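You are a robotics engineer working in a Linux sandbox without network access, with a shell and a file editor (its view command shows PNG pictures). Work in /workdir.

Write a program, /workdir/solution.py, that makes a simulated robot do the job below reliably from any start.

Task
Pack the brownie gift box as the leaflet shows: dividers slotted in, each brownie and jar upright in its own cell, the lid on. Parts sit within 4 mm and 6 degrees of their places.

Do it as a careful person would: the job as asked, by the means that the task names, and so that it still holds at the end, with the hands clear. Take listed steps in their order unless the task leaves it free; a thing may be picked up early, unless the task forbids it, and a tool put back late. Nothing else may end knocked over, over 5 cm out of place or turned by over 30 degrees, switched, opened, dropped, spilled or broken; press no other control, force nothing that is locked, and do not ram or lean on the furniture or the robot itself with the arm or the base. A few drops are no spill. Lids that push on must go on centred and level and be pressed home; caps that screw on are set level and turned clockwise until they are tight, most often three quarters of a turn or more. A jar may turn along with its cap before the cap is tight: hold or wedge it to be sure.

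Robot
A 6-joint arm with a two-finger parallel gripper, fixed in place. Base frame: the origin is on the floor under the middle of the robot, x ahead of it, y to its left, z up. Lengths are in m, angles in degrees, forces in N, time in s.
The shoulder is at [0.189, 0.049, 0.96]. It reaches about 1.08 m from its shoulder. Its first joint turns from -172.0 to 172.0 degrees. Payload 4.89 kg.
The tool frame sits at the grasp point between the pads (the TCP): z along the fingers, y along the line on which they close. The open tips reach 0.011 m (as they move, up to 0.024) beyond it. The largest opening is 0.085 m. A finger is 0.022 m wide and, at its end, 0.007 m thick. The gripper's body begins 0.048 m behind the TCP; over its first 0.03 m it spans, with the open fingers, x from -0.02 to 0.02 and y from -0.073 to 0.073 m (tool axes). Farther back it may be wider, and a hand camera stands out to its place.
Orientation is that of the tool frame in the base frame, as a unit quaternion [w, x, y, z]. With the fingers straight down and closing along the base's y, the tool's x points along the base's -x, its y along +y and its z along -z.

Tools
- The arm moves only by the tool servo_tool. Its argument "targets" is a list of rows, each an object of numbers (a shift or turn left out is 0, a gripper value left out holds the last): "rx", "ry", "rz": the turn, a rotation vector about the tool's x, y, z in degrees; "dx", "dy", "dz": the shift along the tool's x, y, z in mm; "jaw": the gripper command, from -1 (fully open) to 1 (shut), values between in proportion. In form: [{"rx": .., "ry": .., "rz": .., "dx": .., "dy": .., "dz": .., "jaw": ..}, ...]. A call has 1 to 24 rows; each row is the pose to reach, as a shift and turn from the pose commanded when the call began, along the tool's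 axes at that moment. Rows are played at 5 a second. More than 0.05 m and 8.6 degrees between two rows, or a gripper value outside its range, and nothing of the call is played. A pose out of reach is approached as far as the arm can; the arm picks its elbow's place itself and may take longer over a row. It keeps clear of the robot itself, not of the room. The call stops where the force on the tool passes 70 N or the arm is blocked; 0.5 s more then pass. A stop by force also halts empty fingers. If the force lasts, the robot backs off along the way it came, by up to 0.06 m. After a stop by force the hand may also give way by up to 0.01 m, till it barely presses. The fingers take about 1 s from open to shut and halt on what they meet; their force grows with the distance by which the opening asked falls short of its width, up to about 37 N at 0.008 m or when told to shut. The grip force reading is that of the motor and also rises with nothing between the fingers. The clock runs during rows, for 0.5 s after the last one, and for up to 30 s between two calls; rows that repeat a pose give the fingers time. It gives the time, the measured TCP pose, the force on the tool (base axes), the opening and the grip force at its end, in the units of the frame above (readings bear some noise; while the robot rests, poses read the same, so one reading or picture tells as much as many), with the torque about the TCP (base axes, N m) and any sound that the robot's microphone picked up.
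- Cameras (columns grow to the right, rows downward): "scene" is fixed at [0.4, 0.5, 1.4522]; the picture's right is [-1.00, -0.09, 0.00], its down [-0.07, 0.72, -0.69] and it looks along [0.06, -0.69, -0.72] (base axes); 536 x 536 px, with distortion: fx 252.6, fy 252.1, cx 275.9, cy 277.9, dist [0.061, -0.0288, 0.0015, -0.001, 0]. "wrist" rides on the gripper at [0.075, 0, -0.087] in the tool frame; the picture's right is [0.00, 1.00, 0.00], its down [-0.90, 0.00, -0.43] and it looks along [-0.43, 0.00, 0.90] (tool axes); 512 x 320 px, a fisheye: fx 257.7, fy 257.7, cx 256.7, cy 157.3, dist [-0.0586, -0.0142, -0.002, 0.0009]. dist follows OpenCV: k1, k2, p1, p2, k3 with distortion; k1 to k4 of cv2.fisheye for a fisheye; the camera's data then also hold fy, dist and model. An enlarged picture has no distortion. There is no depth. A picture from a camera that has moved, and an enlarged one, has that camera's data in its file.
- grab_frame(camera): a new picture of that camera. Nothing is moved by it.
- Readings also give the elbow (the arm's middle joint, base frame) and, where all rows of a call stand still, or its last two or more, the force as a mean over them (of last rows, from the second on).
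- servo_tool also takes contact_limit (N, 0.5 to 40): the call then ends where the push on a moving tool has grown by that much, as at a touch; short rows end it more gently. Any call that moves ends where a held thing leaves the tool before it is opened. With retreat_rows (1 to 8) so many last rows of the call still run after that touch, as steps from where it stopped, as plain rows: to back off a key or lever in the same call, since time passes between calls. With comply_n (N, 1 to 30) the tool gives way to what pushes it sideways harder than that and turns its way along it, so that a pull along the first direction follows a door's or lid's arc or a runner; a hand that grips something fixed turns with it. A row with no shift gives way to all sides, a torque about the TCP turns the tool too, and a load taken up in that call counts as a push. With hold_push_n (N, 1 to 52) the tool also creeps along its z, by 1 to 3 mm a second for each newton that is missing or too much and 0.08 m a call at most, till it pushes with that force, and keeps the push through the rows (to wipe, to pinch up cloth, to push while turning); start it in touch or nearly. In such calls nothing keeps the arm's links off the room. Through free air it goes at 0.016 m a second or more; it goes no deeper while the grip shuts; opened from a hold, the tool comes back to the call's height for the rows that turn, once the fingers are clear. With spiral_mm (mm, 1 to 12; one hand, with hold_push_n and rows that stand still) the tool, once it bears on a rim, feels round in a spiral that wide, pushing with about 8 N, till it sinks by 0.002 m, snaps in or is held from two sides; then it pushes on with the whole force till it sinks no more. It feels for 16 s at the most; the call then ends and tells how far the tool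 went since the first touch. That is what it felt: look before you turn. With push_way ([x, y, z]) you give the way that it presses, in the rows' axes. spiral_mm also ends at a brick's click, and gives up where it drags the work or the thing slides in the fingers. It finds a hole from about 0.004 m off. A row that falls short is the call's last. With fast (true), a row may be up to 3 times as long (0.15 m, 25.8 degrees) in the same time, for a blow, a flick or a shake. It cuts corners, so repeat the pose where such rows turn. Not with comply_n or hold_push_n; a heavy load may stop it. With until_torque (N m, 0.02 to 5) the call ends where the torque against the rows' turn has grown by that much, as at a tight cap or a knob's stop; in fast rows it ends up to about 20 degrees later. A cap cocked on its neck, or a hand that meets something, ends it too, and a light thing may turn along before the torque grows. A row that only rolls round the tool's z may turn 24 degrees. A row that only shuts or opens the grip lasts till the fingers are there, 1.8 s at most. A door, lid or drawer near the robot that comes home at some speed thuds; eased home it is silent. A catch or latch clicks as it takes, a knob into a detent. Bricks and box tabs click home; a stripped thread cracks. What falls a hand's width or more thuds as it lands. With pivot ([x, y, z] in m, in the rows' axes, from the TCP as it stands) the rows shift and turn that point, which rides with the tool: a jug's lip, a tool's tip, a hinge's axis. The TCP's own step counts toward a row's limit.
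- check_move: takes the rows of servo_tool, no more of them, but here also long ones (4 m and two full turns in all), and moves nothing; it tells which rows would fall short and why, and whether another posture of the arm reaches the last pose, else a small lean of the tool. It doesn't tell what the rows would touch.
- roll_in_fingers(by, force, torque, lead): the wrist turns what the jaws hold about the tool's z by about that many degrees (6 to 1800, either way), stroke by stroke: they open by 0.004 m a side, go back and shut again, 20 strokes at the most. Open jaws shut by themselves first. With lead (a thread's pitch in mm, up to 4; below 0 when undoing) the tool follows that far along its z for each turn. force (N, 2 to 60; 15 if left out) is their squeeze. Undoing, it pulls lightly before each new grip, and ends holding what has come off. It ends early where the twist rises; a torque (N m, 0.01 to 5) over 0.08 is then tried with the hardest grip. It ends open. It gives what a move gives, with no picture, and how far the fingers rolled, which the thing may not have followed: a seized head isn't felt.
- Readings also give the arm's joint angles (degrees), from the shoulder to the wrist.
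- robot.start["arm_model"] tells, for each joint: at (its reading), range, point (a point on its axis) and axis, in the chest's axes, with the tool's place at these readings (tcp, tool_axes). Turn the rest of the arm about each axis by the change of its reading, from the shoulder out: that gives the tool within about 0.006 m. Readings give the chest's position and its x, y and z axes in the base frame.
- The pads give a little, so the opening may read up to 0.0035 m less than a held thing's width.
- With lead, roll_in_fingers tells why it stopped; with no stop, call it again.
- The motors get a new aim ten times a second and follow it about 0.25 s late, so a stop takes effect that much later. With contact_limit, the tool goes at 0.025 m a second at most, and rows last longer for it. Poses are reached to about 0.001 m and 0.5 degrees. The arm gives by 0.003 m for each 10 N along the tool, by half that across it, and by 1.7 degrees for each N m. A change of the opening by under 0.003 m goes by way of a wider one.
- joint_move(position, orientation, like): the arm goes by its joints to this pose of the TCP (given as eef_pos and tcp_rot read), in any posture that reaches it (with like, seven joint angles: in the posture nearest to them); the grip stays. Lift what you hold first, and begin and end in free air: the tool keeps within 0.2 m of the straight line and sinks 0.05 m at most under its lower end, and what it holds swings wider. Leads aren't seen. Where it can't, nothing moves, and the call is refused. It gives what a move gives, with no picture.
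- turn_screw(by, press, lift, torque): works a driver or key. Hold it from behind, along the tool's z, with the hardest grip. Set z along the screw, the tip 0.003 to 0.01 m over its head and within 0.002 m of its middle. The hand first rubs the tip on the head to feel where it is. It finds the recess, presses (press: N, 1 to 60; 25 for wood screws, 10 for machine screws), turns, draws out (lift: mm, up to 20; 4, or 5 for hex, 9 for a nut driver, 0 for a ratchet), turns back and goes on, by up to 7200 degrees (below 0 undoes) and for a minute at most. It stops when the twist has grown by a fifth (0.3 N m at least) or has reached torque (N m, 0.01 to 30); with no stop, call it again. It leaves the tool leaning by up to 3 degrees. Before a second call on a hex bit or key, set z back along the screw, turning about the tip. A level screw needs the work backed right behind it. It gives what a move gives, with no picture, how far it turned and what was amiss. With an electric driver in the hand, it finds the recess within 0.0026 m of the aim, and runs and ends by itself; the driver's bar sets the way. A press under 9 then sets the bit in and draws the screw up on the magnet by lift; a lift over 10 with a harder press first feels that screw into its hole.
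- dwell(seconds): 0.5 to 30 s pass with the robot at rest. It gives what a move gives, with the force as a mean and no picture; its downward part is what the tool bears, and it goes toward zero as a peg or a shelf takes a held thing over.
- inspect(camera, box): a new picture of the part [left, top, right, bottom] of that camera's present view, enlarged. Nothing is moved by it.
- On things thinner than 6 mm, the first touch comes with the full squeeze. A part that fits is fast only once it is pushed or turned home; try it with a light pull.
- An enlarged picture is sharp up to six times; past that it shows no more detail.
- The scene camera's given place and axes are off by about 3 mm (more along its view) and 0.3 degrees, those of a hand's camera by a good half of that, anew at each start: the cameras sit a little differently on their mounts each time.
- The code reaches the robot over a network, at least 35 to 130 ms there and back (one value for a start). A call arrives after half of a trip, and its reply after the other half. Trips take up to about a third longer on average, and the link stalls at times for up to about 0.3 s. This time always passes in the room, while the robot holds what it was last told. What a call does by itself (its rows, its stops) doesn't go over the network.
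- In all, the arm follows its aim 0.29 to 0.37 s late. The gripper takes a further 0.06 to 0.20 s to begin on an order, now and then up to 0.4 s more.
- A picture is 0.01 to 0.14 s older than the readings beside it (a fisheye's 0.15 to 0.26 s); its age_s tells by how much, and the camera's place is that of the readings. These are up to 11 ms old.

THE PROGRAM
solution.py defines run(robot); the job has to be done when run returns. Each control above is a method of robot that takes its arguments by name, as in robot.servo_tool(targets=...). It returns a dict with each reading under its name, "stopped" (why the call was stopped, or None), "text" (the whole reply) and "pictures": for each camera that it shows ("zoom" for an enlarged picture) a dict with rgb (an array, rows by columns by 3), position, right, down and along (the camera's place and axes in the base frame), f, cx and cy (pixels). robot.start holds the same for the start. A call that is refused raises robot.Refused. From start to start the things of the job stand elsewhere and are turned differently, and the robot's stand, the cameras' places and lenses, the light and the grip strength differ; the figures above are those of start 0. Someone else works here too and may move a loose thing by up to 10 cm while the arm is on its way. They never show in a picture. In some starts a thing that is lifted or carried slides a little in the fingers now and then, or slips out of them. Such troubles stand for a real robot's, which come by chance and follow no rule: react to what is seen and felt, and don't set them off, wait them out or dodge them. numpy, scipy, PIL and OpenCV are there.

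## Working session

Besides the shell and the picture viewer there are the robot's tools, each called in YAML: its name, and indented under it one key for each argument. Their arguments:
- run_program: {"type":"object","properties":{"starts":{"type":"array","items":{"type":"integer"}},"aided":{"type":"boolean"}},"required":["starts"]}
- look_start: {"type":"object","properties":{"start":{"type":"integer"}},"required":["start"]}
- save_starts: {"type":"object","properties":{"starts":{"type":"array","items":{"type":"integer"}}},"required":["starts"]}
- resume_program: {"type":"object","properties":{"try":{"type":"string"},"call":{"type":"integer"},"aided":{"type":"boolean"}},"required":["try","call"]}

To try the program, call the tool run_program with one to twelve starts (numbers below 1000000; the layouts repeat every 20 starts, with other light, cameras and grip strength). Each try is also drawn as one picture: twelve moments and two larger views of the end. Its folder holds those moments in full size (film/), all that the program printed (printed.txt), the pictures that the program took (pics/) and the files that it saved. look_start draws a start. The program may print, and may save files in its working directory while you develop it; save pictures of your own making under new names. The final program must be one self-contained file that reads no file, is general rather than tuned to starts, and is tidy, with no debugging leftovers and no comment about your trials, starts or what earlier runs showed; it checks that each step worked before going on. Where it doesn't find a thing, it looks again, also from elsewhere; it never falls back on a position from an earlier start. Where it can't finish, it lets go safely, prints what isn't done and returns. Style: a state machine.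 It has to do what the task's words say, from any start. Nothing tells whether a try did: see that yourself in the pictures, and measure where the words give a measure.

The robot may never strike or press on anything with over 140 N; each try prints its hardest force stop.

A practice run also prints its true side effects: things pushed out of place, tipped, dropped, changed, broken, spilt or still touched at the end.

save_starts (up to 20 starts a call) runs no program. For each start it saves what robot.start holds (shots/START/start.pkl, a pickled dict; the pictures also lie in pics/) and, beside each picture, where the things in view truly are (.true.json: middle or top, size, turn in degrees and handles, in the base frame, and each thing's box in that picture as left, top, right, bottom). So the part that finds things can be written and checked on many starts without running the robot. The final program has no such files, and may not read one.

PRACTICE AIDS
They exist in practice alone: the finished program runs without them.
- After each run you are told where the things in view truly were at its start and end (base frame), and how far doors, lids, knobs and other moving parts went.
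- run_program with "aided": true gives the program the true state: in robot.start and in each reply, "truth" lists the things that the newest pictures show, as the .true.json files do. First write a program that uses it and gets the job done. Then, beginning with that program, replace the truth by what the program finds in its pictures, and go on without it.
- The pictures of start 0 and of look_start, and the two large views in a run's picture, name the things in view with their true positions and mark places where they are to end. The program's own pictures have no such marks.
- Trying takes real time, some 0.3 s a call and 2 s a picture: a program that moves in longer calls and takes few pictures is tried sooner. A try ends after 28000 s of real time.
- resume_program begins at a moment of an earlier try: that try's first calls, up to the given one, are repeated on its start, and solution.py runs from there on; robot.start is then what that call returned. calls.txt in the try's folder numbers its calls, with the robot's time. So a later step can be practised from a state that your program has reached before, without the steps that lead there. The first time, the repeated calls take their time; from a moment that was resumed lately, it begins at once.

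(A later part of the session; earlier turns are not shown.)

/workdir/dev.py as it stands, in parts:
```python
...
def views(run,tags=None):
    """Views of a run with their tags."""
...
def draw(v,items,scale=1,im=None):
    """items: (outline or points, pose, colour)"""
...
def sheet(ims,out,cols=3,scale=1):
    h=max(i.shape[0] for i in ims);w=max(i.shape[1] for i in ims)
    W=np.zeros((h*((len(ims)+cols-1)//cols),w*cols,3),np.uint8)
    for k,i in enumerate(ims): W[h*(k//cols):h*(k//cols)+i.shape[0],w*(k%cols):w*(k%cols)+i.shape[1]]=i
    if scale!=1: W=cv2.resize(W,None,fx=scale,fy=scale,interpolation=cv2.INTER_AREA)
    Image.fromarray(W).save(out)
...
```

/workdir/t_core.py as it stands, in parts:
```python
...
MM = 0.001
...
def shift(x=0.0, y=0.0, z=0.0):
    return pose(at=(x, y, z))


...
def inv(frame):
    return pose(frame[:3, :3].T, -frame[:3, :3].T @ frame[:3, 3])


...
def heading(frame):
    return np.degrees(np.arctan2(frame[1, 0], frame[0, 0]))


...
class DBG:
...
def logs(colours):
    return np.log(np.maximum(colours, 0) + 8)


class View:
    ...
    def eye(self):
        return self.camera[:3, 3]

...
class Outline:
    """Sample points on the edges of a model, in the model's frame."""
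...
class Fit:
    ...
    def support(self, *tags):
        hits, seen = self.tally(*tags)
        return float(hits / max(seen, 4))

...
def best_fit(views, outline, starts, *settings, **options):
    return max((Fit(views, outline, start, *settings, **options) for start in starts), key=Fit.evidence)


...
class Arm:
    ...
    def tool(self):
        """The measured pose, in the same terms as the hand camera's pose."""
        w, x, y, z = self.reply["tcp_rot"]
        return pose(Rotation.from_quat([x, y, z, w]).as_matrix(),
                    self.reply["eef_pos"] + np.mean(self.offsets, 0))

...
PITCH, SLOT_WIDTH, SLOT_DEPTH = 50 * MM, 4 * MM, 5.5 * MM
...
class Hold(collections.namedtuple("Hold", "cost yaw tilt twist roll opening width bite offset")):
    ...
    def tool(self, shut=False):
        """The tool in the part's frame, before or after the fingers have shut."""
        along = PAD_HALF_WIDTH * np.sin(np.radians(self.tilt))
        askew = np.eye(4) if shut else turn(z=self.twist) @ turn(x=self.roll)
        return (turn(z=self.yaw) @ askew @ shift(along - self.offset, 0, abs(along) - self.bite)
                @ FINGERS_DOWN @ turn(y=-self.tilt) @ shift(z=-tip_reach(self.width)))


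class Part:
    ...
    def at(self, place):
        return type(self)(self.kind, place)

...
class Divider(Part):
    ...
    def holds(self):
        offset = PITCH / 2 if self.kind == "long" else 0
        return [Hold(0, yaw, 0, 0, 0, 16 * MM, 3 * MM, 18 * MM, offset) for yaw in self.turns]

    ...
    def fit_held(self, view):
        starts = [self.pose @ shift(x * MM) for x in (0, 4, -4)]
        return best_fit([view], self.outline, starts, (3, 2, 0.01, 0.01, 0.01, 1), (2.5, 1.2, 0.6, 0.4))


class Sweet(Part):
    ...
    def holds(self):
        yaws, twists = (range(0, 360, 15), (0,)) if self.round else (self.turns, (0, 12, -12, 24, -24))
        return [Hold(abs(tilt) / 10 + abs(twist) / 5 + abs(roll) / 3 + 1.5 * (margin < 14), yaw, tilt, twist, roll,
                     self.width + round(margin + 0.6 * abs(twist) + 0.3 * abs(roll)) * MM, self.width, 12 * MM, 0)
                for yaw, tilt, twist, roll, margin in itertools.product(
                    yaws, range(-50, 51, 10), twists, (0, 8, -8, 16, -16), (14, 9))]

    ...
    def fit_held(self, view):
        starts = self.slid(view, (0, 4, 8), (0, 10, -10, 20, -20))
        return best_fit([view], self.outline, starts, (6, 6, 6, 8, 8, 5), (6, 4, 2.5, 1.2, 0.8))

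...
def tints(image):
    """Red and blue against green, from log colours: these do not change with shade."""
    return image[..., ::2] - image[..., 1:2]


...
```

```bash
cd /workdir && cat src/70_bench.py src/80_job.py
```

```text
# ---------------------------------------------------------------- the work bench

TABLE_SPAN = ((-0.22, 0.52), (-0.52, 0.6))
SURVEY_SPOTS = [(-0.06, 0), (-0.06, -0.27), (0.17, -0.27), (0.17, 0), (0.24, 0.3), (-0.02, 0.28)]


class Setback(Exception):
    """A step did not work out."""


class Bench:
    """What is known of the table and the things on it, and the ways to look at them."""

    def __init__(self, robot):
        self.arm = Arm(robot)
        self.room = Room(self.arm)
        self.box = self.table = self.white = self.rack = None
        self.racked = list(RACK_PLACES)
        self.load = None

    def skin(self, opening):
        """Points on the hand and on the part that it carries."""
        blocks = self.load.blocks if self.load else []
        return np.vstack([hand_skin(round(opening, 3)), *(block.skin(0.015) for block in blocks)])

    def move(self, *goals, **options):
        if not self.arm.move(*goals, **options):
            raise Setback("a move was cut short")

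    def go(self, goal, opening=None, skip=()):
        """Takes the hand to `goal` on a clear route."""
        gap, route = self.room.route(self.arm.aim, goal, self.skin(max(self.arm.opening, opening or 0)), skip)
        DBG.log('      route', round(gap * 1000), route and len(route))  # DBG
        if route is None:
            raise Setback("there is no clear way to move")
        self.move(*route, step=45 * MM if gap > 12 * MM else 20 * MM, opening=opening)

    def look_at(self, points, distance, yaws=(), slants=(20, 30, 40, 50)):
        """A picture of these points, taken along one of the given headings if there is room."""
        target = points.mean(0)
        outward = np.degrees(np.arctan2(*(target - self.arm.kinematics.foot)[1::-1]))
        yaws = [*yaws, outward, outward + 30, outward - 30]
        tools = [sighting(target, distance, yaw, slant, 14) for slant in slants for yaw in yaws]
        self.go(self.room.roomiest(tools, self.skin(FULL_OPENING)), FULL_OPENING)
        return self.arm.look(points)

    def look_at_table(self, spot, radius, distance=0.38, yaw=0):
        points = apply(self.table, corners([radius, radius, 0]) + (*spot, 0))
        return self.look_at(points, distance, [heading(self.table) + yaw])

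    def rim_corners(self, margin):
        return apply(self.box, corners([*BOX_HALF + margin, 0]))

    def chart(self, height, step):
        return Chart(self.table @ shift(z=height), *TABLE_SPAN, step)

    def screens(self):
        """The fixtures that can hide a part."""
        return self.room.blocks(skip=["table", "walls", "jig", *self.room.parts])

    def set_box(self, box):
        self.box, self.table = box, box @ shift(z=-RIM_HEIGHT)
        self.room.hub = box @ shift(-0.04, 0, 0.1)
        self.room.fixtures.update(
            table=[Block.between((-0.22, -1, -0.04), (1, 1, 0), self.table)],
            jig=[Block.between((*-BOX_HALF - 0.01, 0), (*BOX_HALF + 0.01, 0.016), self.table)],
            box=[Block.between((*-BOX_HALF, -RIM_HEIGHT), (*BOX_HALF, 0), box)])

    def confirm_box(self, guess):
        """Looks at a supposed place of the box from above; tells whether the box is there."""
        if guess[:3, 0] @ (guess[:3, 3] - self.arm.kinematics.foot) < 0:
            guess = guess @ turn(z=180)
        self.go(sighting(apply(guess, (0.04, -0.03, 0)), 0.42, heading(guess), 22, 18), FULL_OPENING)
        view = self.arm.look(apply(guess, corners([*BOX_HALF + 0.03, 0])))
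        (_, place), = find_box([view], Chart(guess, (-0.15, 0.15), (-0.17, 0.17), 2 * MM), np.arange(-9, 9.1, 1.5))
        fit = Fit([view], box_outline(False), place, (5, 5, 3, 0.01, 0.01, 2), (4, 3, 1.5))
        DBG.log('      box', round(fit.support(), 2), DBG.P(fit.pose))  # DBG
        if fit.support() > 0.5:
            self.set_box(fit.pose)
        return self.box is not None

    def track_box(self, view, blocks=()):
        """Follows the small shifts of the box in its jig."""
        fit = Fit([view], box_outline(False), self.box, (3, 3, 0.01, 0.01, 0.01, 0.5), (3, 1.5, 1, 0.7), blocks)
        DBG.log('      track', round(fit.support(), 2), DBG.P(inv(self.box) @ fit.pose))  # DBG
        if fit.support() > 0.5:
            self.set_box(fit.pose)

    def map_fixtures(self, views, doubt):
        """Enters the walls and the leaflet, whose ends may be out by `doubt`."""
        self.room.fixtures["walls"] = find_side_walls(views, self.table, self.white)
        leaflet = find_leaflet(views, self.table, self.white)
        if leaflet is None:
            raise Setback("the leaflet is not in view")
        half = LEAFLET_WIDTH / 2 + doubt
        self.room.fixtures["leaflet"] = [
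            Block.between((0, -half, 0), (0.01, half, LEAFLET_HEIGHT), leaflet @ turn(y=LEAFLET_LEAN)),
            Block.between((0.06, -half, 0), (0.15, half, 0.09), leaflet)]

    def map_rack(self, views):
        """Enters the rack and the dividers that have not been taken from it."""
        chart, yaws = self.chart(RACK_TOP, 2 * MM), np.arange(-180, 180, 2.0)
        if self.rack is not None:
            chart, yaws = Chart(self.rack, (-0.26, 0.26), (-0.26, 0.26), 2 * MM), np.arange(-30, 31, 2.0)
        rack = find_rack(views, chart, yaws, self.white, self.room.fixtures["box"], self.racked)
        if rack is not None:
            self.room.parts = [part for part in self.room.parts if not self.slots_of(part)]
            self.room.parts += [Divider(kind, rack @ shift(y=y)) for kind, y in self.racked]
            self.rack, self.room.fixtures["rack"] = rack, [
                Block.between((*-RACK_HALF, -RACK_TOP), (*RACK_HALF, RACK_HEIGHT - RACK_TOP), rack)]

    def slots_of(self, part):
        """The entries of `racked` that this part stands for."""
        return [(kind, y) for kind, y in self.racked
                if kind == part.kind and self.rack is not None and apart(self.rack @ shift(y=y), part.pose) < 17 * MM]

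    def map_returned(self, views, kind):
        """Enters dividers that stand in a slot of the rack again."""
        for _, y in RACK_PLACES:
            place = self.rack @ shift(y=y)
            if not any(apart(place, part.pose) < 25 * MM for part in self.room.parts):
                fit = Divider(kind, place).fit_standing(views, self.screens())
                gold = golden(views, Divider(kind, fit.pose).top(), self.white)
                DBG.log('      returned', y, round(fit.support("top"), 2), round(fit.support("end"), 2), round(gold, 2))  # DBG
                if fit.support("top") > 0.6 and fit.support("end") > 0.4 and gold > 0.7:
                    self.room.parts.insert(0, Divider(kind, fit.pose))

    def remeasure(self, part, views):
        """Replaces a mapped part by what these views show of it; returns it, or None if it is gone."""
        self.room.parts.remove(part)
        blocks = self.screens() + [block for other in self.room.parts for block in other.blocks]
        fit = part.fit_standing(views, blocks)
        DBG.log('      remeasure', part.kind, round(fit.support("top", "seam"), 2), round(fit.support("side", "end"), 2), DBG.P(inv(part.pose) @ fit.pose), 'z', round(fit.pose[2, 3] - part.height - .74, 4), 'lean', round(lean(fit.pose), 1))  # DBG
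        if fit.support("top", "seam") < 0.5 or any(apart(fit.pose, other.pose) < 25 * MM for other in self.room.parts):
            return None
        if isinstance(part, Sweet) and sweet_kind(views, fit.pose, part.round, self.white, ()) not in (None, part.kind):
            return None
        self.room.parts.append(part.at(fit.pose))
        return self.room.parts[-1]

    def map_sweets(self, views, sure=()):
        """Checks the mapped parts that these views show, other than the sure ones, and enters new sweets."""
        for part in list(self.room.parts):
            showing = [view for view in views if view.sees(part.top(), self.screens()).mean() > 0.85]
            if showing and part not in sure and not isinstance(part, Divider):
                self.remeasure(part, showing)
        self.room.parts += find_sweets(views, self.chart(0.034, 1.5 * MM), self.white, self.screens(), self.room.parts)

    def map_parts(self, views, wanted):
        """Brings the map up to date, with a search for the wanted kinds of dividers and for the lid."""
        self.map_sweets(views)
        for kind in {"long", "short"} & set(wanted):
            if self.racked:
                self.map_rack(views)
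            if self.rack is not None and len(self.racked) < len(RACK_PLACES):
                self.map_returned(views, kind)
        if "lid" in wanted and not self.mapped("lid"):
            self.room.parts += find_lid(views, self.chart(Lid.height, 3 * MM), self.screens())

    def mapped(self, kind):
        return [part for part in self.room.parts if part.kind == kind]


# ---------------------------------------------------------------- the job

MOST_SETBACKS = 8
RELEASE_GAP = 10 * MM
GIVE = 0.3 * MM  # by how much the arm gives for each newton along the tool
NAMES = {"long": "long divider", "short": "short divider", "toffee": "toffee brownie",
         "pistachio": "pistachio brownie", "raspberry": "raspberry brownie"}


class Packer(Bench):
    """The state machine. Each state does one thing, checks it and returns the next state.
    A state that fails raises Setback, which leads to the state in `fallback`."""

    def __init__(self, robot):
        super().__init__(robot)
        self.robot, self.steps, self.done = robot, packing_order(), []
        self.views = [View(robot.start["pictures"]["scene"]), self.arm.lens]
        self.fallback, self.setbacks, self.nudges = self.look_around, 0, 0
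        self.part = self.hold = self.seat_turn = self.last_seen = None
        self.pressed = False

    def run(self):
        state = self.find_box
        while state:
            DBG.tag = state.__name__; DBG.log(state.__name__, self.steps[0].kind if self.steps else '')  # DBG
            try:
                state = state()
            except (Setback, self.robot.Refused) as setback:
                self.setbacks += 1
                DBG.log('SETBACK', self.arm.reply['time'], state.__name__, self.steps[0].kind if self.steps else '', setback, str(self.arm.reply.get('stopped'))[:30], np.round(apply(inv(self.table), self.arm.tool[:3, 3]) * 1000) if self.box is not None else '')  # DBG
                state = self.fallback if self.setbacks < MOST_SETBACKS else self.give_up

    @property
    def step(self):
        """The part that is due, at its place in the box."""
        return self.steps[0].at(self.box @ self.steps[0].pose)

    # ---- getting to know the table

    def find_box(self):
        chart = Chart(shift(z=TABLE_HEIGHT + RIM_HEIGHT), (-0.3, 1), (-0.9, 0.9), 4 * MM)
        if not any(self.confirm_box(guess) for _, guess in find_box(self.views, chart, np.arange(-90, 90, 3.0), 2)):
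            raise Setback("the box is not in view")
        self.views = [self.arm.look()]
        self.white = find_white(self.views[0], self.table)
        self.map_fixtures(self.views, doubt=0.06)
        self.fallback = self.measure_box
        return self.measure_box

    def look_around(self):
        """Takes new pictures from high up, in another direction each time."""
        yaw = (0, -35, 35, -70)[self.setbacks % 4]
        self.box, foot = None, self.arm.kinematics.foot
        self.go(shift(*foot[:2], TABLE_HEIGHT + 0.38) @ turn(z=yaw) @ shift(x=0.42) @ FINGERS_DOWN, FULL_OPENING)
        self.views = [View(self.robot.grab_frame(camera="scene")["pictures"]["scene"]), self.arm.look()]
        return self.find_box

    def measure_box(self):
        """Measures the box from four sides, together with the camera's place on its mount."""
        views = []
        for yaw, slant, bearing in ((0, 3, 15), (90, 18, 18), (-90, 18, 18), (0, 30, 18)):
            self.go(sighting(self.box[:3, 3], 0.22 + 0.01 * self.setbacks, heading(self.box) + yaw, slant, bearing))
            views.append(self.arm.look(self.rim_corners(6 * MM)))
        fit = fit_box(views, self.box)
        DBG.log('      CAL', round(fit.support('rim'), 2), round(fit.support('slot'), 2), DBG.P(fit.pose), DBG.P(fit.correction))  # DBG
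        DBG.save('box', (fit.pose, fit.correction))  # DBG
        if fit.support() < 0.75 - 0.04 * self.setbacks:
            raise Setback("the box could not be measured")
        self.arm.correction = fit.correction
        self.set_box(fit.pose)
        self.fallback = self.survey
        return self.survey

    def survey(self):
        views = [self.look_at_table(spot, 0.2, yaw=10 * self.setbacks) for spot in SURVEY_SPOTS]
        self.map_fixtures(views + self.views, doubt=0.01)
        self.map_parts(views, ("long", "lid"))
        DBG.log('      MAP', len(self.room.parts), [part.kind[:4] for part in self.room.parts])  # DBG
        self.fallback, self.setbacks = self.recover, 0
        return self.locate

    # ---- one part after the other

    def locate(self):
        """Hovers over the part that is due and measures it and its neighbours afresh."""
        candidates = self.mapped(self.step.kind)[:1 if isinstance(self.step, Divider) else None]
        if not candidates:
            return self.search
        plans = [(*plan, part) for part in candidates if (plan := self.room.plan_grasp(part))]
        if not plans:
            self.last_seen = candidates[0].pose
            self.room.parts.remove(candidates[0])
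            raise Setback("there is no room for the fingers")
        _, hold, part = min(plans, key=lambda plan: plan[0])
        self.last_seen = part.pose
        self.go(shift(z=HOVER) @ part.pose @ hold.tool(), max(hold.opening, 30 * MM))
        view = self.arm.look(part.bounds(0.05 if isinstance(part, Sweet) else 0.015))
        self.part = self.remeasure(part, [view])
        self.map_sweets([view], sure=[self.part])
        if self.part is None:
            raise Setback("the part is not where it was")
        if apart(part.pose, self.part.pose) > 10 * MM:
            return self.locate
        return self.grasp

    def search(self):
        """Looks for the part that is due: where it was last seen, then all over the table."""
        kind, looks = self.step.kind, [(spot, 0.19, 0.34) for spot in SURVEY_SPOTS]
        if self.last_seen is not None:
            spot = (inv(self.table) @ self.last_seen)[:2, 3]
            looks = [(spot, 0.16, 0.3)] + sorted(looks, key=lambda look: np.linalg.norm(look[0] - spot))
        for spot, radius, distance in looks:
            view = self.look_at_table(spot, radius, distance, yaw=(0, 0, 40, -40)[self.setbacks % 4])
            self.map_parts([view], [kind])
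            if len(self.mapped(kind)) >= sum(step.kind == kind for step in self.steps):
                break
        if not self.mapped(kind):
            raise Setback("the part is nowhere to be seen")
        return self.locate

    def grasp(self):
        plan = self.room.plan_grasp(self.part)
        if plan is None:
            raise Setback("there is no room for the fingers")
        self.hold = hold = plan[1]
        tool = self.part.pose @ hold.tool()
        self.go(shift(z=25 * MM) @ tool, hold.opening, skip=[self.part])
        self.move(tool, contact_limit=6)
        self.arm.grip(self.part.squeeze(hold))
        if not self.holding():
            raise Setback("the fingers did not close on the part")
        self.room.parts.remove(self.part)
        self.pressed = False
        self.part = self.part.at(tool @ inv(hold.tool(shut=True)))
        self.load = self.part.at(inv(self.arm.tool) @ self.part.pose)
        self.racked = [slot for slot in self.racked if slot not in self.slots_of(self.part)]
        self.move(shift(z=20 * MM) @ self.arm.aim, shift(z=HOVER) @ self.arm.aim, step=25 * MM, rest=0)
        return self.carry

    def holding(self):
        return abs(self.arm.opening - self.hold.width) < min(3.5 * MM, self.hold.width / 2) \
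            and self.arm.reply["finger_force"] > 4

    def seat_tool(self, yaw):
        """The tool's pose with the load in its place, turned by `yaw`."""
        return self.step.pose @ turn(z=yaw) @ inv(self.load.pose)

    def over_seat(self, yaw, height):
        """The tool's pose with the load over its place and its foot this high above the rim."""
        return shift(z=height - self.steps[0].pose[2, 3] + self.load.height) @ self.seat_tool(yaw)

    def release_tool(self, yaw):
        """The tool's pose for letting go. The fingers do not fit into a cell and stop just above it."""
        tool = self.seat_tool(yaw)
        if not isinstance(self.step, Sweet):
            return tool
        hand = np.vstack([apply(inv(self.box) @ tool, hand_skin(self.hold.width + gap)) for gap in (0, RELEASE_GAP)])
        hand = hand[(np.abs(hand[:, :2]) < BOX_HALF + 5 * MM).all(1)]
        tops = np.where((np.abs(hand[:, :2]) < BOX_INNER - 2 * MM).all(1), Divider.height - BOX_DEPTH, 0)
        return shift(z=max((tops - hand[:, 2]).max() + 1.2 * MM, 0)) @ tool

    def carry(self):
        now, skin = swing_twist(self.arm.aim @ FINGERS_DOWN)[1], hand_skin(self.hold.opening)

        def merit(yaw):
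            tool = self.release_tool(yaw)
            gap = min(self.room.clearance(t, skin, ["box", "jig"]) for t in (tool, self.over_seat(yaw, 25 * MM)))
            swing = abs(wrap(swing_twist(tool @ FINGERS_DOWN)[1] - now))
            return 3 * min(gap, 15 * MM) - (tool @ self.load.pose)[2, 3] - swing / 90 * MM

        self.seat_turn = max(self.step.turns, key=merit)
        inset = 25 * MM * isinstance(self.load, Divider)  # shows its end against the box's plain floor
        self.go(self.over_seat(self.seat_turn, 25 * MM) @ shift(-inset))
        return self.align

    def align(self):
        """Measures how the part sits between the fingers."""
        part = self.load.at(self.arm.tool @ self.load.pose)
        view = self.arm.look(part.bounds(12 * MM))
        fit = part.fit_held(view)
        DBG.log('      held', round(fit.support(), 2), round(fit.support('end'), 2), DBG.P(inv(part.pose) @ fit.pose))  # DBG
        if fit.support() < 0.6 or isinstance(part, Divider) and fit.support("end") < 0.5 or not self.holding():
            raise Setback("the part is not seen in the fingers")
        self.load = part.at(inv(view.tool) @ fit.pose)
        if isinstance(part, Divider):
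            self.track_box(view, part.blocks)
        return self.insert

    def insert(self):
        """Feels the part into its opening, then presses it home or lowers it as far as it goes."""
        yaw, press = self.seat_turn, self.step.press
        goal = self.release_tool(yaw)
        self.move(self.over_seat(yaw, 22 * MM), step=15 * MM)
        entered = (self.arm.move(self.over_seat(yaw, 4 * MM), step=5 * MM, contact_limit=5)
                   and self.arm.move(self.over_seat(yaw, -6 * MM), step=2 * MM, contact_limit=5))
        if entered:
            self.arm.move(shift(z=-GIVE * 1.3 * press) @ goal, step=5 * MM, contact_limit=press or 5)
        short = self.arm.tool[2, 3] - goal[2, 3]
        DBG.log('      insert', entered, DBG.P(inv(self.step.pose @ turn(z=self.seat_turn)) @ self.arm.tool @ self.load.pose), round(short * 1000, 1), self.arm.force)  # DBG
        if not entered or short > self.step.slack or not self.holding():
            raise Setback("the part did not go in")
        self.pressed = abs(short) < 2.5 * MM
        return self.release

    def release(self):
        self.arm.grip(self.hold.width + RELEASE_GAP)
        self.load, self.last_seen = None, self.step.pose
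        self.move(shift(z=40 * MM) @ self.arm.aim, rest=0)
        return self.check

    def check(self):
        """Looks into the box, from several sides if need be; the step is done if the part sits right."""
        now = swing_twist(self.arm.aim @ FINGERS_DOWN)[1]
        yaws = sorted(heading(self.box) + np.arange(-90, 181, 90), key=lambda yaw: abs(wrap(yaw - now)))
        if not any(self.see_seated(yaws[attempt:], slant) for attempt, slant in enumerate((0, 10, 20))):
            raise Setback("the part is not in its place")
        error = inv(self.step.pose) @ self.part.pose
        if isinstance(self.part, Sweet):
            if self.nudges < 3 and (np.linalg.norm(error[:3, 3]) > 2.8 * MM or abs(heading(error)) > 4.2):
                return self.centre
        elif not self.pressed:
            return self.tamp
        if np.linalg.norm(error[:3, 3]) > 4 * MM or abs(heading(error)) > 6:
            raise Setback("the part sits askew")
        self.done.append(self.steps.pop(0))
        self.setbacks, self.nudges, self.last_seen = 0, 0, None
        return self.locate if self.steps else self.finish

    def see_seated(self, yaws, slant):
        """Measures the box and the part that is due in it; tells whether that part is there."""
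        if isinstance(self.step, Sweet):
            view = self.look_at(self.step.bounds(8 * MM), 0.22, yaws, (slant, slant + 10))
            self.track_box(self.arm.look(self.rim_corners(8 * MM)))
            dividers = [part.at(self.box @ part.pose) for part in self.done if isinstance(part, Divider)]
            fit = self.step.fit_seated(view, box_walls(self.box) + [divider.blocks[0] for divider in dividers])
            seated = sweet_kind([view], fit.pose, self.step.round, self.white, ()) == self.step.kind
        else:
            view = self.look_at(self.rim_corners(8 * MM), 0.25, yaws, (slant + 14, 30))
            if isinstance(self.step, Divider):
                self.track_box(view)
            fit = self.step.fit_seated(view, ())
            seated = isinstance(self.step, Lid) or golden([view], self.step.at(fit.pose).top(), self.white) > 0.5
        step = self.step  # DBG
        DBG.seat(f'{self.arm.reply["time"]:.0f}', step.kind[:4], f'{fit.support("top", "seam"):.1f}', *np.round((inv(step.pose) @ fit.pose)[:2, 3] * 1000, 1), round(heading(inv(step.pose) @ fit.pose)), '' if seated else 'UNNAMED')  # DBG
        self.part = self.step.at(fit.pose)
        return seated and fit.support("top", "seam") > 0.5

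    def touch_top(self, height):
        """Brings the shut fingers to just above the middle of the part's top; returns the pose of touch."""
        yaw = swing_twist(self.arm.aim @ FINGERS_DOWN)[1] - heading(self.part.pose)
        touch = self.part.pose @ turn(z=90 * round(yaw / 90)) @ shift(z=height + tip_reach(0)) @ FINGERS_DOWN
        self.go(shift(z=25 * MM) @ touch, 0.0)
        return touch

    def tamp(self):
        """Presses a divider or the lid home with the finger tips and checks its height by touch."""
        touch = self.touch_top(Lid.bow[2] if isinstance(self.part, Lid) else 0)
        self.arm.move(shift(z=-GIVE * 1.3 * self.part.press) @ touch, step=5 * MM, contact_limit=self.part.press)
        proud = self.arm.tool[2, 3] - touch[2, 3]
        DBG.say('TAMP', round(proud * 1000, 1), end='; ')  # DBG
        self.move(shift(z=40 * MM) @ self.arm.aim, step=20 * MM, rest=0)
        self.pressed = abs(proud) < 3 * MM
        if not self.pressed:
            self.room.parts.insert(0, self.part.at(shift(z=proud) @ self.part.pose))
            raise Setback("the part does not go home")
        return self.check

    def centre(self):
        """Draws a sweet to the middle of its cell with a light touch of the shut fingers on its top.
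        A brownie that is turned is first squared against a wall."""
        self.nudges += 1
        self.move(shift(z=1.5 * MM) @ self.touch_top(0), step=6 * MM, contact_limit=3)
        self.arm.follow([self.arm.aim] * 6, hold_push_n=4)
        error = inv(self.step.pose) @ self.part.pose
        if abs(heading(error)) > 3:
            wall = max((out for out, _ in SIDES), key=lambda out: out @ error[:3, 3])
            self.drag(self.step.pose @ shift(*wall * 6 * MM))
            self.part = self.part.at(self.step.pose @ shift(*wall * 3 * MM))
        self.drag(self.step.pose)
        self.move(shift(z=40 * MM) @ self.arm.aim, step=20 * MM, rest=0)
        return self.check

    def drag(self, goal):
        self.arm.move(goal @ inv(self.part.pose) @ self.arm.aim, step=MM, hold_push_n=4)

    # ---- setbacks and the end

    def recover(self):
        if self.load and self.holding():
            return self.put_back if self.setbacks == 5 else self.lift_out
        dropped, self.load = self.load, None
        if self.arm.opening < FULL_OPENING - 5 * MM and self.hold:
            self.arm.grip(max(self.hold.opening, self.arm.opening))
        if dropped:
            self.last_seen = self.arm.tool
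        self.rise()
        if dropped and apart(self.last_seen, self.step.pose) < 0.08:
            return self.check
        return self.locate if self.last_seen is None else self.search

    def rise(self):
        self.arm.move(shift(z=max(self.room.hub[2, 3] - 0.03 - self.arm.aim[2, 3], 0)) @ self.arm.aim, step=20 * MM)

    def lift_out(self):
        self.rise()
        return self.level if isinstance(self.load, Divider) else self.carry

    def level(self):
        """Stands a divider on the box's near wall and takes a new grip, in case it has slid."""
        wall = self.box @ shift(-(BOX_HALF[0] + BOX_INNER[0]) / 2, 0, Divider.height) @ turn(z=90)
        now = swing_twist(self.arm.aim @ FINGERS_DOWN)[1]
        upright = inv(self.hold.tool(shut=True))
        tool = min((wall @ turn(z=yaw) @ inv(upright) for yaw in self.load.turns),
                   key=lambda tool: abs(wrap(swing_twist(tool @ FINGERS_DOWN)[1] - now)))
        self.go(shift(z=30 * MM) @ tool)
        self.arm.move(tool, step=4 * MM, contact_limit=4)
        self.arm.grip(self.hold.width + 3.5 * MM)
        self.move(tool, step=4 * MM, contact_limit=8)
        self.arm.grip(0)
        self.load = self.load.at(shift(z=self.arm.tool[2, 3] - tool[2, 3]) @ upright)
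        self.move(shift(z=25 * MM) @ self.arm.aim, step=15 * MM, rest=0)
        return self.carry

    def put_back(self):
        """Sets the part down where it was picked up."""
        tool = self.part.pose @ inv(self.load.pose)
        self.rise()
        self.go(shift(z=HOVER) @ tool)
        self.move(shift(z=25 * MM) @ tool)
        self.arm.move(shift(z=-3 * MM) @ tool, step=4 * MM, contact_limit=4)
        self.arm.grip(self.hold.opening)
        self.load, self.last_seen = None, self.part.pose
        self.rise()
        self.room.parts.insert(0, self.part)
        return self.locate

    def give_up(self):
        try:
            if self.load and self.holding():
                self.put_back()
            self.load = None
            self.arm.grip(max(self.arm.opening, self.hold.opening if self.hold else 0))
            self.rise()
        except (Setback, self.robot.Refused):
            print("The hand could not be brought clear.")
        print("Not done:", ", ".join(NAMES.get(step.kind, step.kind) for step in self.steps))

    def finish(self):
        print("The box is packed and its lid is on.")


def run(robot):
    Packer(robot).run()
```

```bash
cd /workdir && cat dev.py truth.py ed.py build.sh rep.sh ends.py; cat t_s.py t_e.py t_c3.py; ls runs; ls
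```

```text
import numpy as np, cv2, json, pickle, glob
from PIL import Image
def load(path):
    p=json.load(open(path[:-4]+'.json'))
    for k in ('position','right','down','along'): p[k]=np.array(p[k])
    p['rgb']=np.array(Image.open(path).convert('RGB'))
    return p
def proj(p,X):
    X=np.asarray(X,float)
    R=np.array([p['right'],p['down'],p['along']])
    c=(X-p['position'])@R.T
    m=p.get('model')
    f=p['f'];fy=p.get('fy',f)
    if m=='fisheye':
        r=np.hypot(c[...,0],c[...,1])+1e-12;th=np.arctan2(r,c[...,2]);k=p['dist']
        td=th*(1+k[0]*th**2+k[1]*th**4+k[2]*th**6+k[3]*th**8)
        x,y=c[...,0]/r*td,c[...,1]/r*td
        x=np.where(th<1.15,x,99)
    else:
        z=np.maximum(c[...,2],1e-6)
        x,y=c[...,0]/z,c[...,1]/z
        if m=='radial':
            k1,k2,p1,p2,k3=p['dist'];r2=x*x+y*y;g=1+k1*r2+k2*r2**2+k3*r2**3
            x,y=np.where(r2<2.5,x*g+2*p1*x*y+p2*(r2+2*x*x),99),y*g+p1*(r2+2*y*y)+2*p2*x*y
    return np.stack([f*x+p['cx'],fy*y+p['cy']],-1)
def ortho(p,z,x0,x1,y0,y1,res):
    xs=np.arange(x1,x0,-res);ys=np.arange(y1,y0,-res)
    X,Y=np.meshgrid(xs,ys,indexing='ij')
    uv=proj(p,np.stack([X,Y,np.full_like(X,z)],-1)).astype(np.float32)
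    return cv2.remap(p['rgb'],uv[...,0],uv[...,1],cv2.INTER_LINEAR)
def scatter(groups,out,xr,yr,size=800):
    from PIL import ImageDraw
    im=Image.new('RGB',(size,size),'white'); d=ImageDraw.Draw(im)
    cols=['red','green','blue','orange','magenta','black','cyan','brown','gray','purple','olive','teal','gold']
    f=lambda x,y:((x-xr[0])/(xr[1]-xr[0])*size,size-(y-yr[0])/(yr[1]-yr[0])*size)
    for t in np.arange(-3,3,.2):
        d.line([f(t,yr[0]),f(t,yr[1])],fill='#ddd'); d.line([f(xr[0],t),f(xr[1],t)],fill='#ddd')
        d.text((f(t,0)[0],size-12),f'{t:.1f}',fill='black'); d.text((0,f(0,t)[1]),f'{t:.1f}',fill='black')
    for k,(n,L) in enumerate(groups.items()):
        for x,y in L: u,v=f(x,y); d.ellipse([u-2,v-2,u+2,v+2],fill=cols[k%13])
        d.text((40,10+12*k),n,fill=cols[k%13])
    im.save(out)
def views(run,tags=None):
    """Views of a run with their tags."""
    import t_core as C
    metas=[]
    with open(f'{run}/views.pkl','rb') as f:
        while True:
            try: metas.append(pickle.load(f))
            except EOFError: break
    if tags: metas=[m for m in metas if m['tag'] in tags or m['n'] in tags]
    ims={}
    for p in sorted(glob.glob(f'{run}/pics/*.png')):
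        a=np.array(Image.open(p).convert('RGB')); ims[int(a.astype(int).sum())]=(a,p)
    out=[]
    for m in metas:
        if m['key'] not in ims: continue
        v=C.View(dict(m['pic'],rgb=ims[m['key']][0]),m['correction'],m['opening']); v.tag=m['tag']; v.n=m['n']; v.path=ims[m['key']][1]; v.meta=m
        out.append(v)
    return out
def draw(v,items,scale=1,im=None):
    """items: (outline or points, pose, colour)"""
    import t_core as C
    if im is None: im=cv2.resize(v.rgb,None,fx=scale,fy=scale,interpolation=cv2.INTER_CUBIC)
    for o,P,c in items:
        pts=C.apply(P,o.points if hasattr(o,'points') else o)
        if hasattr(o,'points'):
            ray=C.unit(v.eye-pts); n=C.unit(np.cross(ray,o.along@P[:3,:3].T)); n*=np.sign((n*(o.out@P[:3,:3].T)).sum(1))[:,None]
            pts=(pts+n*o.radius[:,None])[o.turned_to(C.apply(C.inv(P),v.eye))]
        if not len(pts): continue
        for u in (v.project(pts)+.5)*scale-.5:
            if np.abs(u).max()<5000: cv2.circle(im,(int(u[0]*16),int(u[1]*16)),14,c,-1,cv2.LINE_AA,4)
    return im
def sheet(ims,out,cols=3,scale=1):
    h=max(i.shape[0] for i in ims);w=max(i.shape[1] for i in ims)
    W=np.zeros((h*((len(ims)+cols-1)//cols),w*cols,3),np.uint8)
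    for k,i in enumerate(ims): W[h*(k//cols):h*(k//cols)+i.shape[0],w*(k%cols):w*(k%cols)+i.shape[1]]=i
    if scale!=1: W=cv2.resize(W,None,fx=scale,fy=scale,interpolation=cv2.INTER_AREA)
    Image.fromarray(W).save(out)
def bench(run):
    """A Packer rebuilt from a run's survey."""
    import t_core as C, re, types
    s=int(re.search(r'start(\d+)',run).group(1))
    import os
    st=pickle.load(open(f'/workdir/shots/{s if os.path.exists(f"/workdir/shots/{s}") else s%20}/start.pkl','rb'))
    b=C.Packer(types.SimpleNamespace(start=st,Refused=KeyError))
    box,corr=pickle.load(open(run+'/box.pkl','rb')); b.set_box(box); b.arm.correction=corr
    b.all=views(run); first=[v for v in b.all if v.tag=='find_box'][-1]
    b.white=C.find_white(first,b.table); b.sv=[v for v in b.all if v.tag=='survey']
    b.map_fixtures(b.sv+[first],0)
    return b
import json,numpy as np
BOX={0:(.56,-.04,0),1:(.71,-.14,0),2:(.61,-.09,0),3:(.2974,-.425,-45),4:(.66,-.04,0),5:(.56,-.14,0),6:(.66,-.19,0),7:(.51,-.09,0),8:(.66,-.14,0),9:(.66,-.09,0),10:(.56,-.04,0),11:(.61,-.19,0),12:(.51,-.04,0),13:(.61,-.09,0),14:(.56,-.14,0),15:(.66,-.09,0),16:(.66,-.14,0),17:(.61,-.04,0),18:(.66,-.04,0),19:(.61,-.14,0)}
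def things(s):
    T={}
    for c in ('scene','wrist'):
        for t in json.load(open(f'/workdir/shots/{s%20}/pics/000_{c}.true.json'))['things']: T[(t['name'],tuple(t['centre']))]=t
    return list(T.values())
def sub(path,old,new,cnt=1):
    path='/workdir/src/'+path
    s=open(path).read(); assert s.count(old)>=1,(path,old[:60]); open(path,'w').write(s.replace(old,new,cnt))
def between(path,a,b,new):
    path='/workdir/src/'+path
    s=open(path).read(); i=s.index(a); j=s.index(b,i) if b else len(s); open(path,'w').write(s[:i]+new+s[j:])
#!/bin/bash
# build.sh [main]: development build
cd /workdir; cat src/10_geom.py src/05_dbg.py $(ls src/[2-9]*.py) $1 > solution.py; cp solution.py t_core.py
#!/bin/bash
# rep.sh run-prefix : setbacks, nudges, tamps
for r in runs/$1*; do echo "== $r: centre $(grep -c '^centre' $r/log.txt) tamp $(grep -c '^tamp' $r/log.txt) level $(grep -c '^level' $r/log.txt) minroute $(grep route $r/log.txt | awk '{print $2}' | sort -n | head -3 | tr '\n' ' ')"; grep SETBACK $r/log.txt | cut -c9-130; done
import sys,glob,cv2,numpy as np; from dev import sheet; from PIL import Image
ims=[]
for r in sorted(glob.glob(f'runs/{sys.argv[1]}*')):
    f=np.array(Image.open(sorted(glob.glob(r+'/film/*.png'))[-1]).convert('RGB')); p=np.array(Image.open(sorted(glob.glob(r+'/pics/*.png'))[-1]).convert('RGB'))
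    f=cv2.resize(f[130:430,20:400],(380,300)); p=cv2.resize(p,(300,300),interpolation=cv2.INTER_AREA)
    im=np.hstack([f,p]).copy(); cv2.putText(im,r.split('start')[1],(5,22),0,.8,(255,0,0),2); ims.append(im)
sheet(ims,'v/a.png',2 if len(ims)<9 else 3,1 if len(ims)<9 else .75)
from t_core import *
import dev,truth,pickle,sys,time
DBG.log=lambda *a:None
for run in sys.argv[1:]:
    b=dev.bench(run); s=int(run.split('start')[1])
    T=[t for t in truth.things(s) if 'div' not in t['name'] and 'lid' not in t['name']]
    t0=time.time()
    S=find_sweets(b.sv,b.chart(.034,.0015),b.white,b.screens())
    print(run,len(S),round(time.time()-t0,1),sorted(collections.Counter(w.kind for w in S).items()))
    for w in S:
        t=min(T,key=lambda t:np.hypot(*(t['centre'][:2]-w.pose[:2,3]))); c=apply(w.pose,(0,0,-w.height/2)); e=(c-t['centre'])*1000; f=w.fit
        if np.abs(e).max()>3 or abs(lean(f.pose)-t['tilt'])>5 or f.support()<.6: print('  ',w.kind,f'{w.score:.2f} top{f.support("top","seam"):.2f} foot{f.support("side"):.2f}',t['name'][:12] if np.hypot(*e[:2])<25 else '-',np.round(e).astype(int),f'tilt {lean(f.pose):.0f}/{t["tilt"]}')
import sys,pickle; from dev import *; from t_core import *
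def checks(run):
    b=bench(run); order=packing_order()
    log=open(run+'/log.txt').read().split('\n'); idx={}; seen=-1
    for l in log:
        if l.startswith('release'): seen+=1
        if l.strip().startswith('view') and l.split()[2]=='check' and seen>=0: idx[int(l.split()[1])]=seen
    return b,order,[(v,idx[v.n]) for v in b.all if v.n in idx]
if __name__=='__main__':
    b,order,L=checks(sys.argv[1]); ims=[]
    for v,j in L:
        if j not in eval(sys.argv[2]): continue
        b.track_box(v); blocks=box_walls(b.box)+[p.at(b.box@p.pose).blocks[0] for p in order[:5]]
        st=order[j].at(b.box@order[j].pose); f=st.fit_seated(v,blocks)
        im=draw(v,[(st.outline,f.pose,(0,255,255))],3); c=(v.project(st.pose[:3,3])*3).astype(int)
        im=cv2.copyMakeBorder(im,200,200,200,200,0)[c[1]:c[1]+400,c[0]:c[0]+400]; ims.append(im)
        print(v.n,st.kind,DBG.P(inv(st.pose)@f.pose),round(f.support('top','seam'),2))
    sheet(ims,'v/a.png',4,.8)
import sys,pickle,collections,types; from dev import *; from t_core import *
D=pickle.load(open('v/looks.pkl','rb')); R=collections.Counter()
class V:
    def __init__(s,im): s.im=im
    def project(s,p): return (p[...,[1,0]]*1000+26)
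    def sample(s,u): return cv2.remap(s.im,u.astype(np.float32),None,cv2.INTER_LINEAR)
for d in D:
    for r in ((0,1) if d[1]=='empty' else (d[1]=='jar',)):
        R[(d[1],d[2],top_kind(V(d[3]),np.eye(4),bool(r),d[4])[1])]+=1
for k in sorted(R,key=str): print(k,R[k])
002_start6
003_start12
004_start12
005_start12
006_start19
006_start3
008_start0
008_start1
008_start13
008_start8
009_start13
010_start13
011_start13
012_start21
012_start24
012_start26
012_start38
013_start41
013_start42
013_start44
013_start45
013_start47
013_start58
build.sh
dev.py
ed.py
ends.py
lib0.py
main_div.py
main_survey.py
main_sw.py
mont.py
pics
rep.sh
runs
shots
solution.py
src
src_012
src_old1
start0
t1.py
t_box.py
t_c.py
t_c2.py
t_c3.py
t_c4.py
t_cal.py
t_col.py
t_core.py
t_d.py
t_e.py
t_f.py
t_fit.py
t_g.py
t_lid.py
t_m.py
t_pl.py
t_r.py
t_s.py
t_shape.py
t_z.py
truth.py
v
```

```bash
cd /workdir && cat > t_h.py <<'EOF'
import sys; from dev import *
ims=[]
for run,ns in (('runs/013_start44',(19,20,24,31)),('runs/013_start47',(17,24)),('runs/013_start58',(26,18))):
    for v in views(run,ns):
        im=cv2.resize(v.rgb,(400,400),interpolation=cv2.INTER_AREA); cv2.putText(im,f'{run[-2:]} {v.n} {v.tag} {v.rgb.shape}',(5,20),0,.5,(255,0,0),2); ims.append(im)
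sheet(ims,'v/a.png',4)
EOF
python3 t_h.py; grep -n -B2 -A3 "view 19 \|view 20 \|view 24 \|view 31 " runs/013_start44/log.txt | grep -v "^.*  t[0-9]" | cut -c1-200
```

```text
133-align long
134:    view 19 align
135-      held 0.88 0.0 [-4.   0.6 -0. ] [ 0.   0.  -0.4]
136-SETBACK 129.6 align long the part is not seen in the fingers None [ 26.   0. 111.]
137-recover long
--
151-align long
152:    view 20 align
153-      held 0.89 0.0 [-4.   0.4  0. ] [ 0.   0.  -0.4]
154-SETBACK 145.4 align long the part is not seen in the fingers None [ 26.   1. 110.]
155-recover long
--
207-align short
208:    view 24 align
209-      held 0.57 0.0 [ 4.  -1.3  0. ] [-0.   0.  -0.3]
210-SETBACK 192.4 align short the part is not seen in the fingers None [ 21.   3. 115.]
211-recover short
--
301-align short
302:    view 31 align
303-      held 0.5 0.0 [ 4.  0. -0.] [0.  0.  0.9]
304-SETBACK 272.7 align short the part is not seen in the fingers None [ 26.  52. 111.]
305-recover short
```

View /workdir/v/a.png

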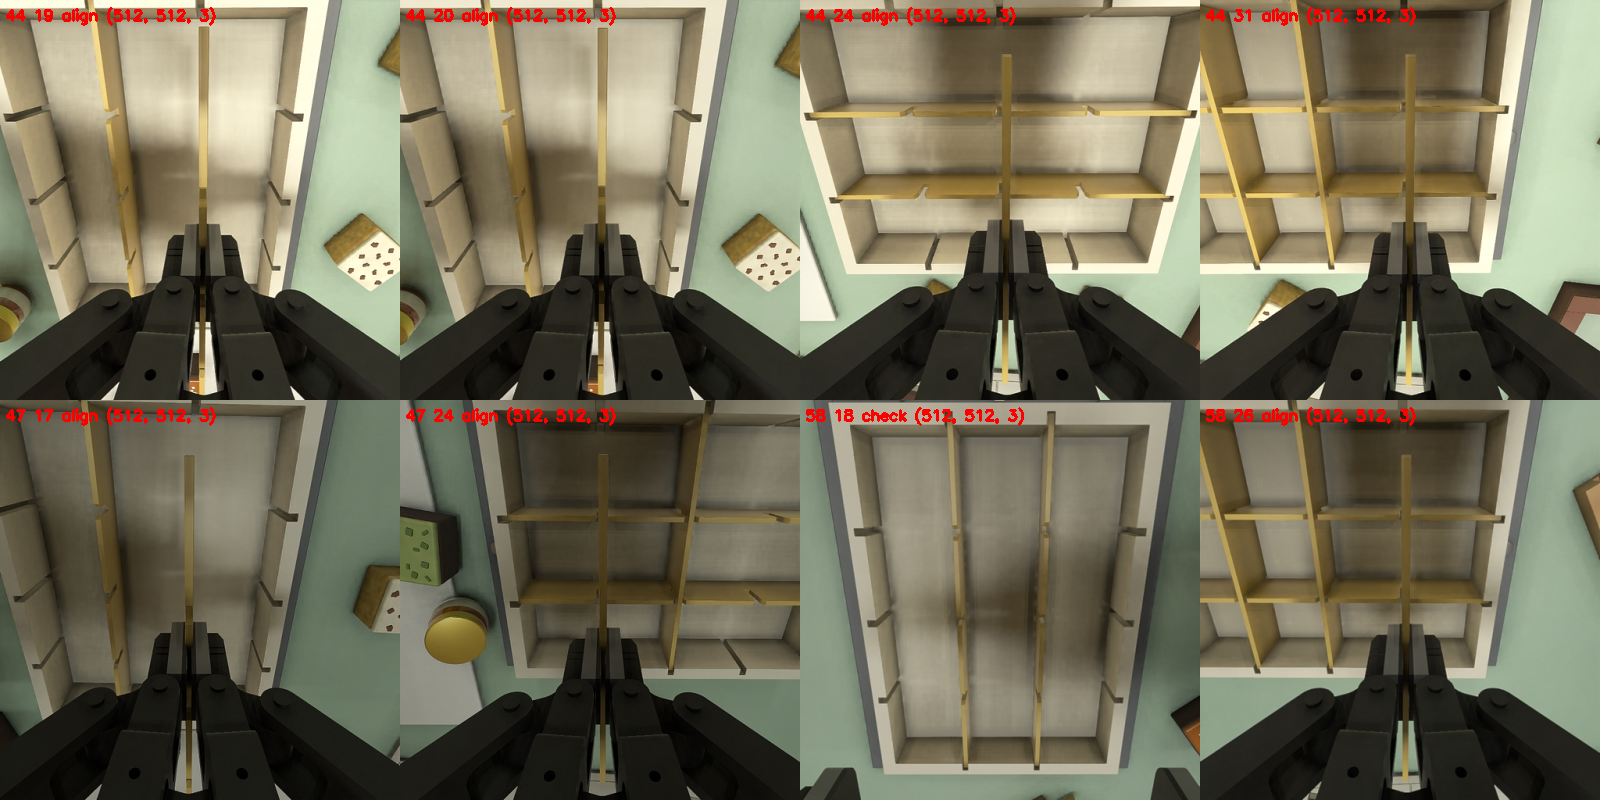

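```bash
cd /workdir && cat > t_h.py <<'EOF'
import sys,glob,re; from dev import *; from t_core import *
DBG.log=lambda *a:None
def gold(v,k=200):
    o=copy.copy(v); g=-tints(logs(cv2.GaussianBlur(v.colour,(0,0),0.8)))[...,1:]
    o.colour=np.repeat(k*g+60,3,2).astype(np.float32); return o
def shape(length,skin,sign):
    outline = Outline()
    for side in (1, -1):
        for start in np.arange(-2, 2) * PITCH:
            a, b = np.clip([start + 6 * MM, start + PITCH - 6 * MM], 2 * MM - length, length - 2 * MM)
            outline.line((a, side * skin, 0), (b, side * skin, 0), 8, (0, side, 0),sign, tag="top")
        outline.line((side * length, -skin / 2, 0), (side * length, skin / 2, 0), 4, (side, 0, 0),sign,
                     tag="end", face=(side, 0, 1))
    return outline
ims=[]
for run in sorted(glob.glob('runs/013*')):
    log=open(run+'/log.txt').read().split('\n'); L={}
    for i,l in enumerate(log):
        if l.startswith('align') and l.split()[1] in('long','short'): L[int(log[i+1].split()[1])]=(l.split()[1],log[i+2])
    for v in views(run,list(L)):
        kind,line=L[v.n]; p=Divider(kind,np.eye(4)); p=p.at(v.tool@inv(p.holds()[0].tool(True)))
        starts = [p.pose @ shift(x * MM) for x in (0, 4, -4)]
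        g=gold(v)
        f=best_fit([g], shape(*p.half,1), starts, (3, 2, 0.01, 0.01, 0.01, 1), (2.5, 1.2, 0.6, 0.4))
        f0=p.fit_held(v)
        def s(f): e=inv(p.pose)@f.pose; return f'{f.support():.2f} {f.support("end"):.2f} x{e[0,3]*1000:5.1f} y{e[1,3]*1000:5.2f} {heading(e):5.2f}'
        print(run[-2:],v.n,kind[0],s(f0),'|',s(f))
        if (run[-2:],v.n) in (('44',19),('44',24),('47',17),('47',24)):
            g.rgb=g.colour.clip(0,255).astype(np.uint8); ims.append(draw(g,[(p.outline,f.pose,(255,0,0))],2)[:600,350:700])
sheet(ims,'v/a.png',4)
EOF
python3 t_h.py
```

```text
41 14 l 0.97 1.00 x  1.1 y 0.16  0.25 | 0.94 0.96 x  1.1 y 0.32  0.39
41 17 l 0.98 1.00 x -0.8 y 0.12  0.25 | 0.87 0.98 x -0.7 y-0.37 -0.04
41 20 s 0.92 0.99 x  0.1 y 0.05  0.27 | 0.85 0.90 x  0.7 y 0.02  0.34
41 23 s 0.94 1.00 x  1.2 y 0.02  0.27 | 0.88 0.92 x  2.0 y 0.14  0.32
41 26 s 0.92 1.00 x -0.4 y 0.06  0.26 | 0.92 0.79 x  0.4 y 0.06  0.37
42 14 l 0.97 1.00 x -1.3 y-0.15 -0.36 | 0.74 0.94 x -1.3 y 0.03 -0.24
42 17 l 0.98 1.00 x  0.5 y-0.13 -0.36 | 0.71 0.96 x  0.5 y 0.25 -0.10
42 20 s 0.90 0.81 x  0.7 y-0.01 -0.35 | 0.79 0.00 x -4.0 y 0.04 -0.22
42 23 s 0.89 0.97 x  0.2 y-0.02 -0.35 | 0.86 0.87 x  1.1 y 0.11 -0.39
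42 26 s 0.92 1.00 x -0.1 y 0.01 -0.37 | 0.83 0.87 x  0.7 y 0.10 -0.31
44 16 l 0.97 1.00 x  0.9 y 0.05 -0.34 | 0.73 0.97 x  0.9 y 0.29 -0.19
44 19 l 0.89 0.00 x -4.0 y 0.04 -0.36 | 0.64 0.00 x -4.0 y-0.17 -0.48
44 20 l 0.96 1.00 x -6.7 y 0.07 -0.37 | 0.73 0.00 x -4.0 y-0.20 -0.55
44 21 l 0.98 1.00 x -6.2 y 0.06 -0.37 | 0.89 0.99 x -6.1 y-0.18 -0.53
44 24 s 0.91 1.00 x  2.0 y 0.17 -0.36 | 0.83 0.69 x  1.7 y 0.10 -0.40
44 25 s 0.91 0.86 x  2.0 y 0.20 -0.36 | 0.89 0.87 x  2.2 y 0.13 -0.33
44 28 s 0.92 1.00 x  1.0 y 0.20 -0.35 | 0.83 0.68 x  0.7 y 0.10 -0.25
44 31 s 0.88 0.93 x  0.8 y 0.18 -0.35 | 0.77 0.74 x  0.6 y 0.15 -0.38
44 32 s 0.94 1.00 x  0.7 y 0.19 -0.36 | 0.84 0.63 x  0.4 y 0.21 -0.27
45 14 l 0.94 0.99 x  0.1 y 0.02  0.01 | 0.73 0.97 x  0.1 y 0.24  0.16
45 17 l 0.93 1.00 x -0.7 y-0.04  0.04 | 0.89 0.98 x -0.7 y 0.03  0.06
45 20 s 0.86 0.98 x -1.0 y-0.02  0.02 | 0.86 0.73 x -1.1 y-0.06 -0.06
45 21 s 0.87 0.98 x -0.3 y 0.01  0.01 | 0.82 0.81 x -0.0 y 0.06  0.07
45 24 s 0.91 1.00 x -0.2 y-0.00 -0.04 | 0.76 0.84 x -0.6 y 0.06  0.05
45 27 s 0.90 0.99 x -0.7 y 0.05  0.04 | 0.80 0.61 x  0.0 y-0.04 -0.07
47 14 l 0.90 1.00 x  2.0 y 0.59  0.51 | 0.87 0.97 x  2.0 y 0.80  0.68
47 17 l 0.94 1.00 x  1.3 y 0.65  0.63 | 0.93 0.98 x  1.3 y 0.86  0.69
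47 18 l 0.93 1.00 x -0.2 y 0.61  0.57 | 0.93 0.98 x -0.1 y 0.80  0.67
47 21 s 0.91 1.00 x  1.8 y 0.42  0.57 | 0.85 0.83 x  2.1 y 0.50  0.66
47 24 s 0.91 1.00 x -1.6 y 0.36  0.57 | 0.81 0.89 x -1.3 y 0.39  0.67
47 25 s 0.88 0.99 x -1.6 y 0.35  0.55 | 0.81 0.79 x -1.4 y 0.41  0.64
47 28 s 0.91 1.00 x -0.9 y 0.34  0.56 | 0.75 0.00 x -4.0 y 0.44  0.64
58 14 l 0.91 1.00 x  0.4 y 0.02  0.11 | 0.62 0.97 x  0.5 y-0.03  0.01
58 17 l 0.96 1.00 x -0.7 y 0.02  0.06 | 0.69 0.96 x -0.7 y 0.35  0.29
58 20 s 0.88 0.99 x -1.4 y 0.04  0.08 | 0.73 0.81 x -0.7 y-0.08 -0.01
58 23 s 0.92 0.89 x -0.2 y 0.00  0.05 | 0.80 0.87 x  0.7 y-0.11  0.01
58 26 s 0.89 1.00 x  0.4 y 0.03  0.05 | 0.77 0.69 x  0.0 y 0.06  0.16
58 27 s 0.89 1.00 x  0.4 y 0.01  0.04 | 0.76 0.80 x  0.1 y-0.12 -0.02
```

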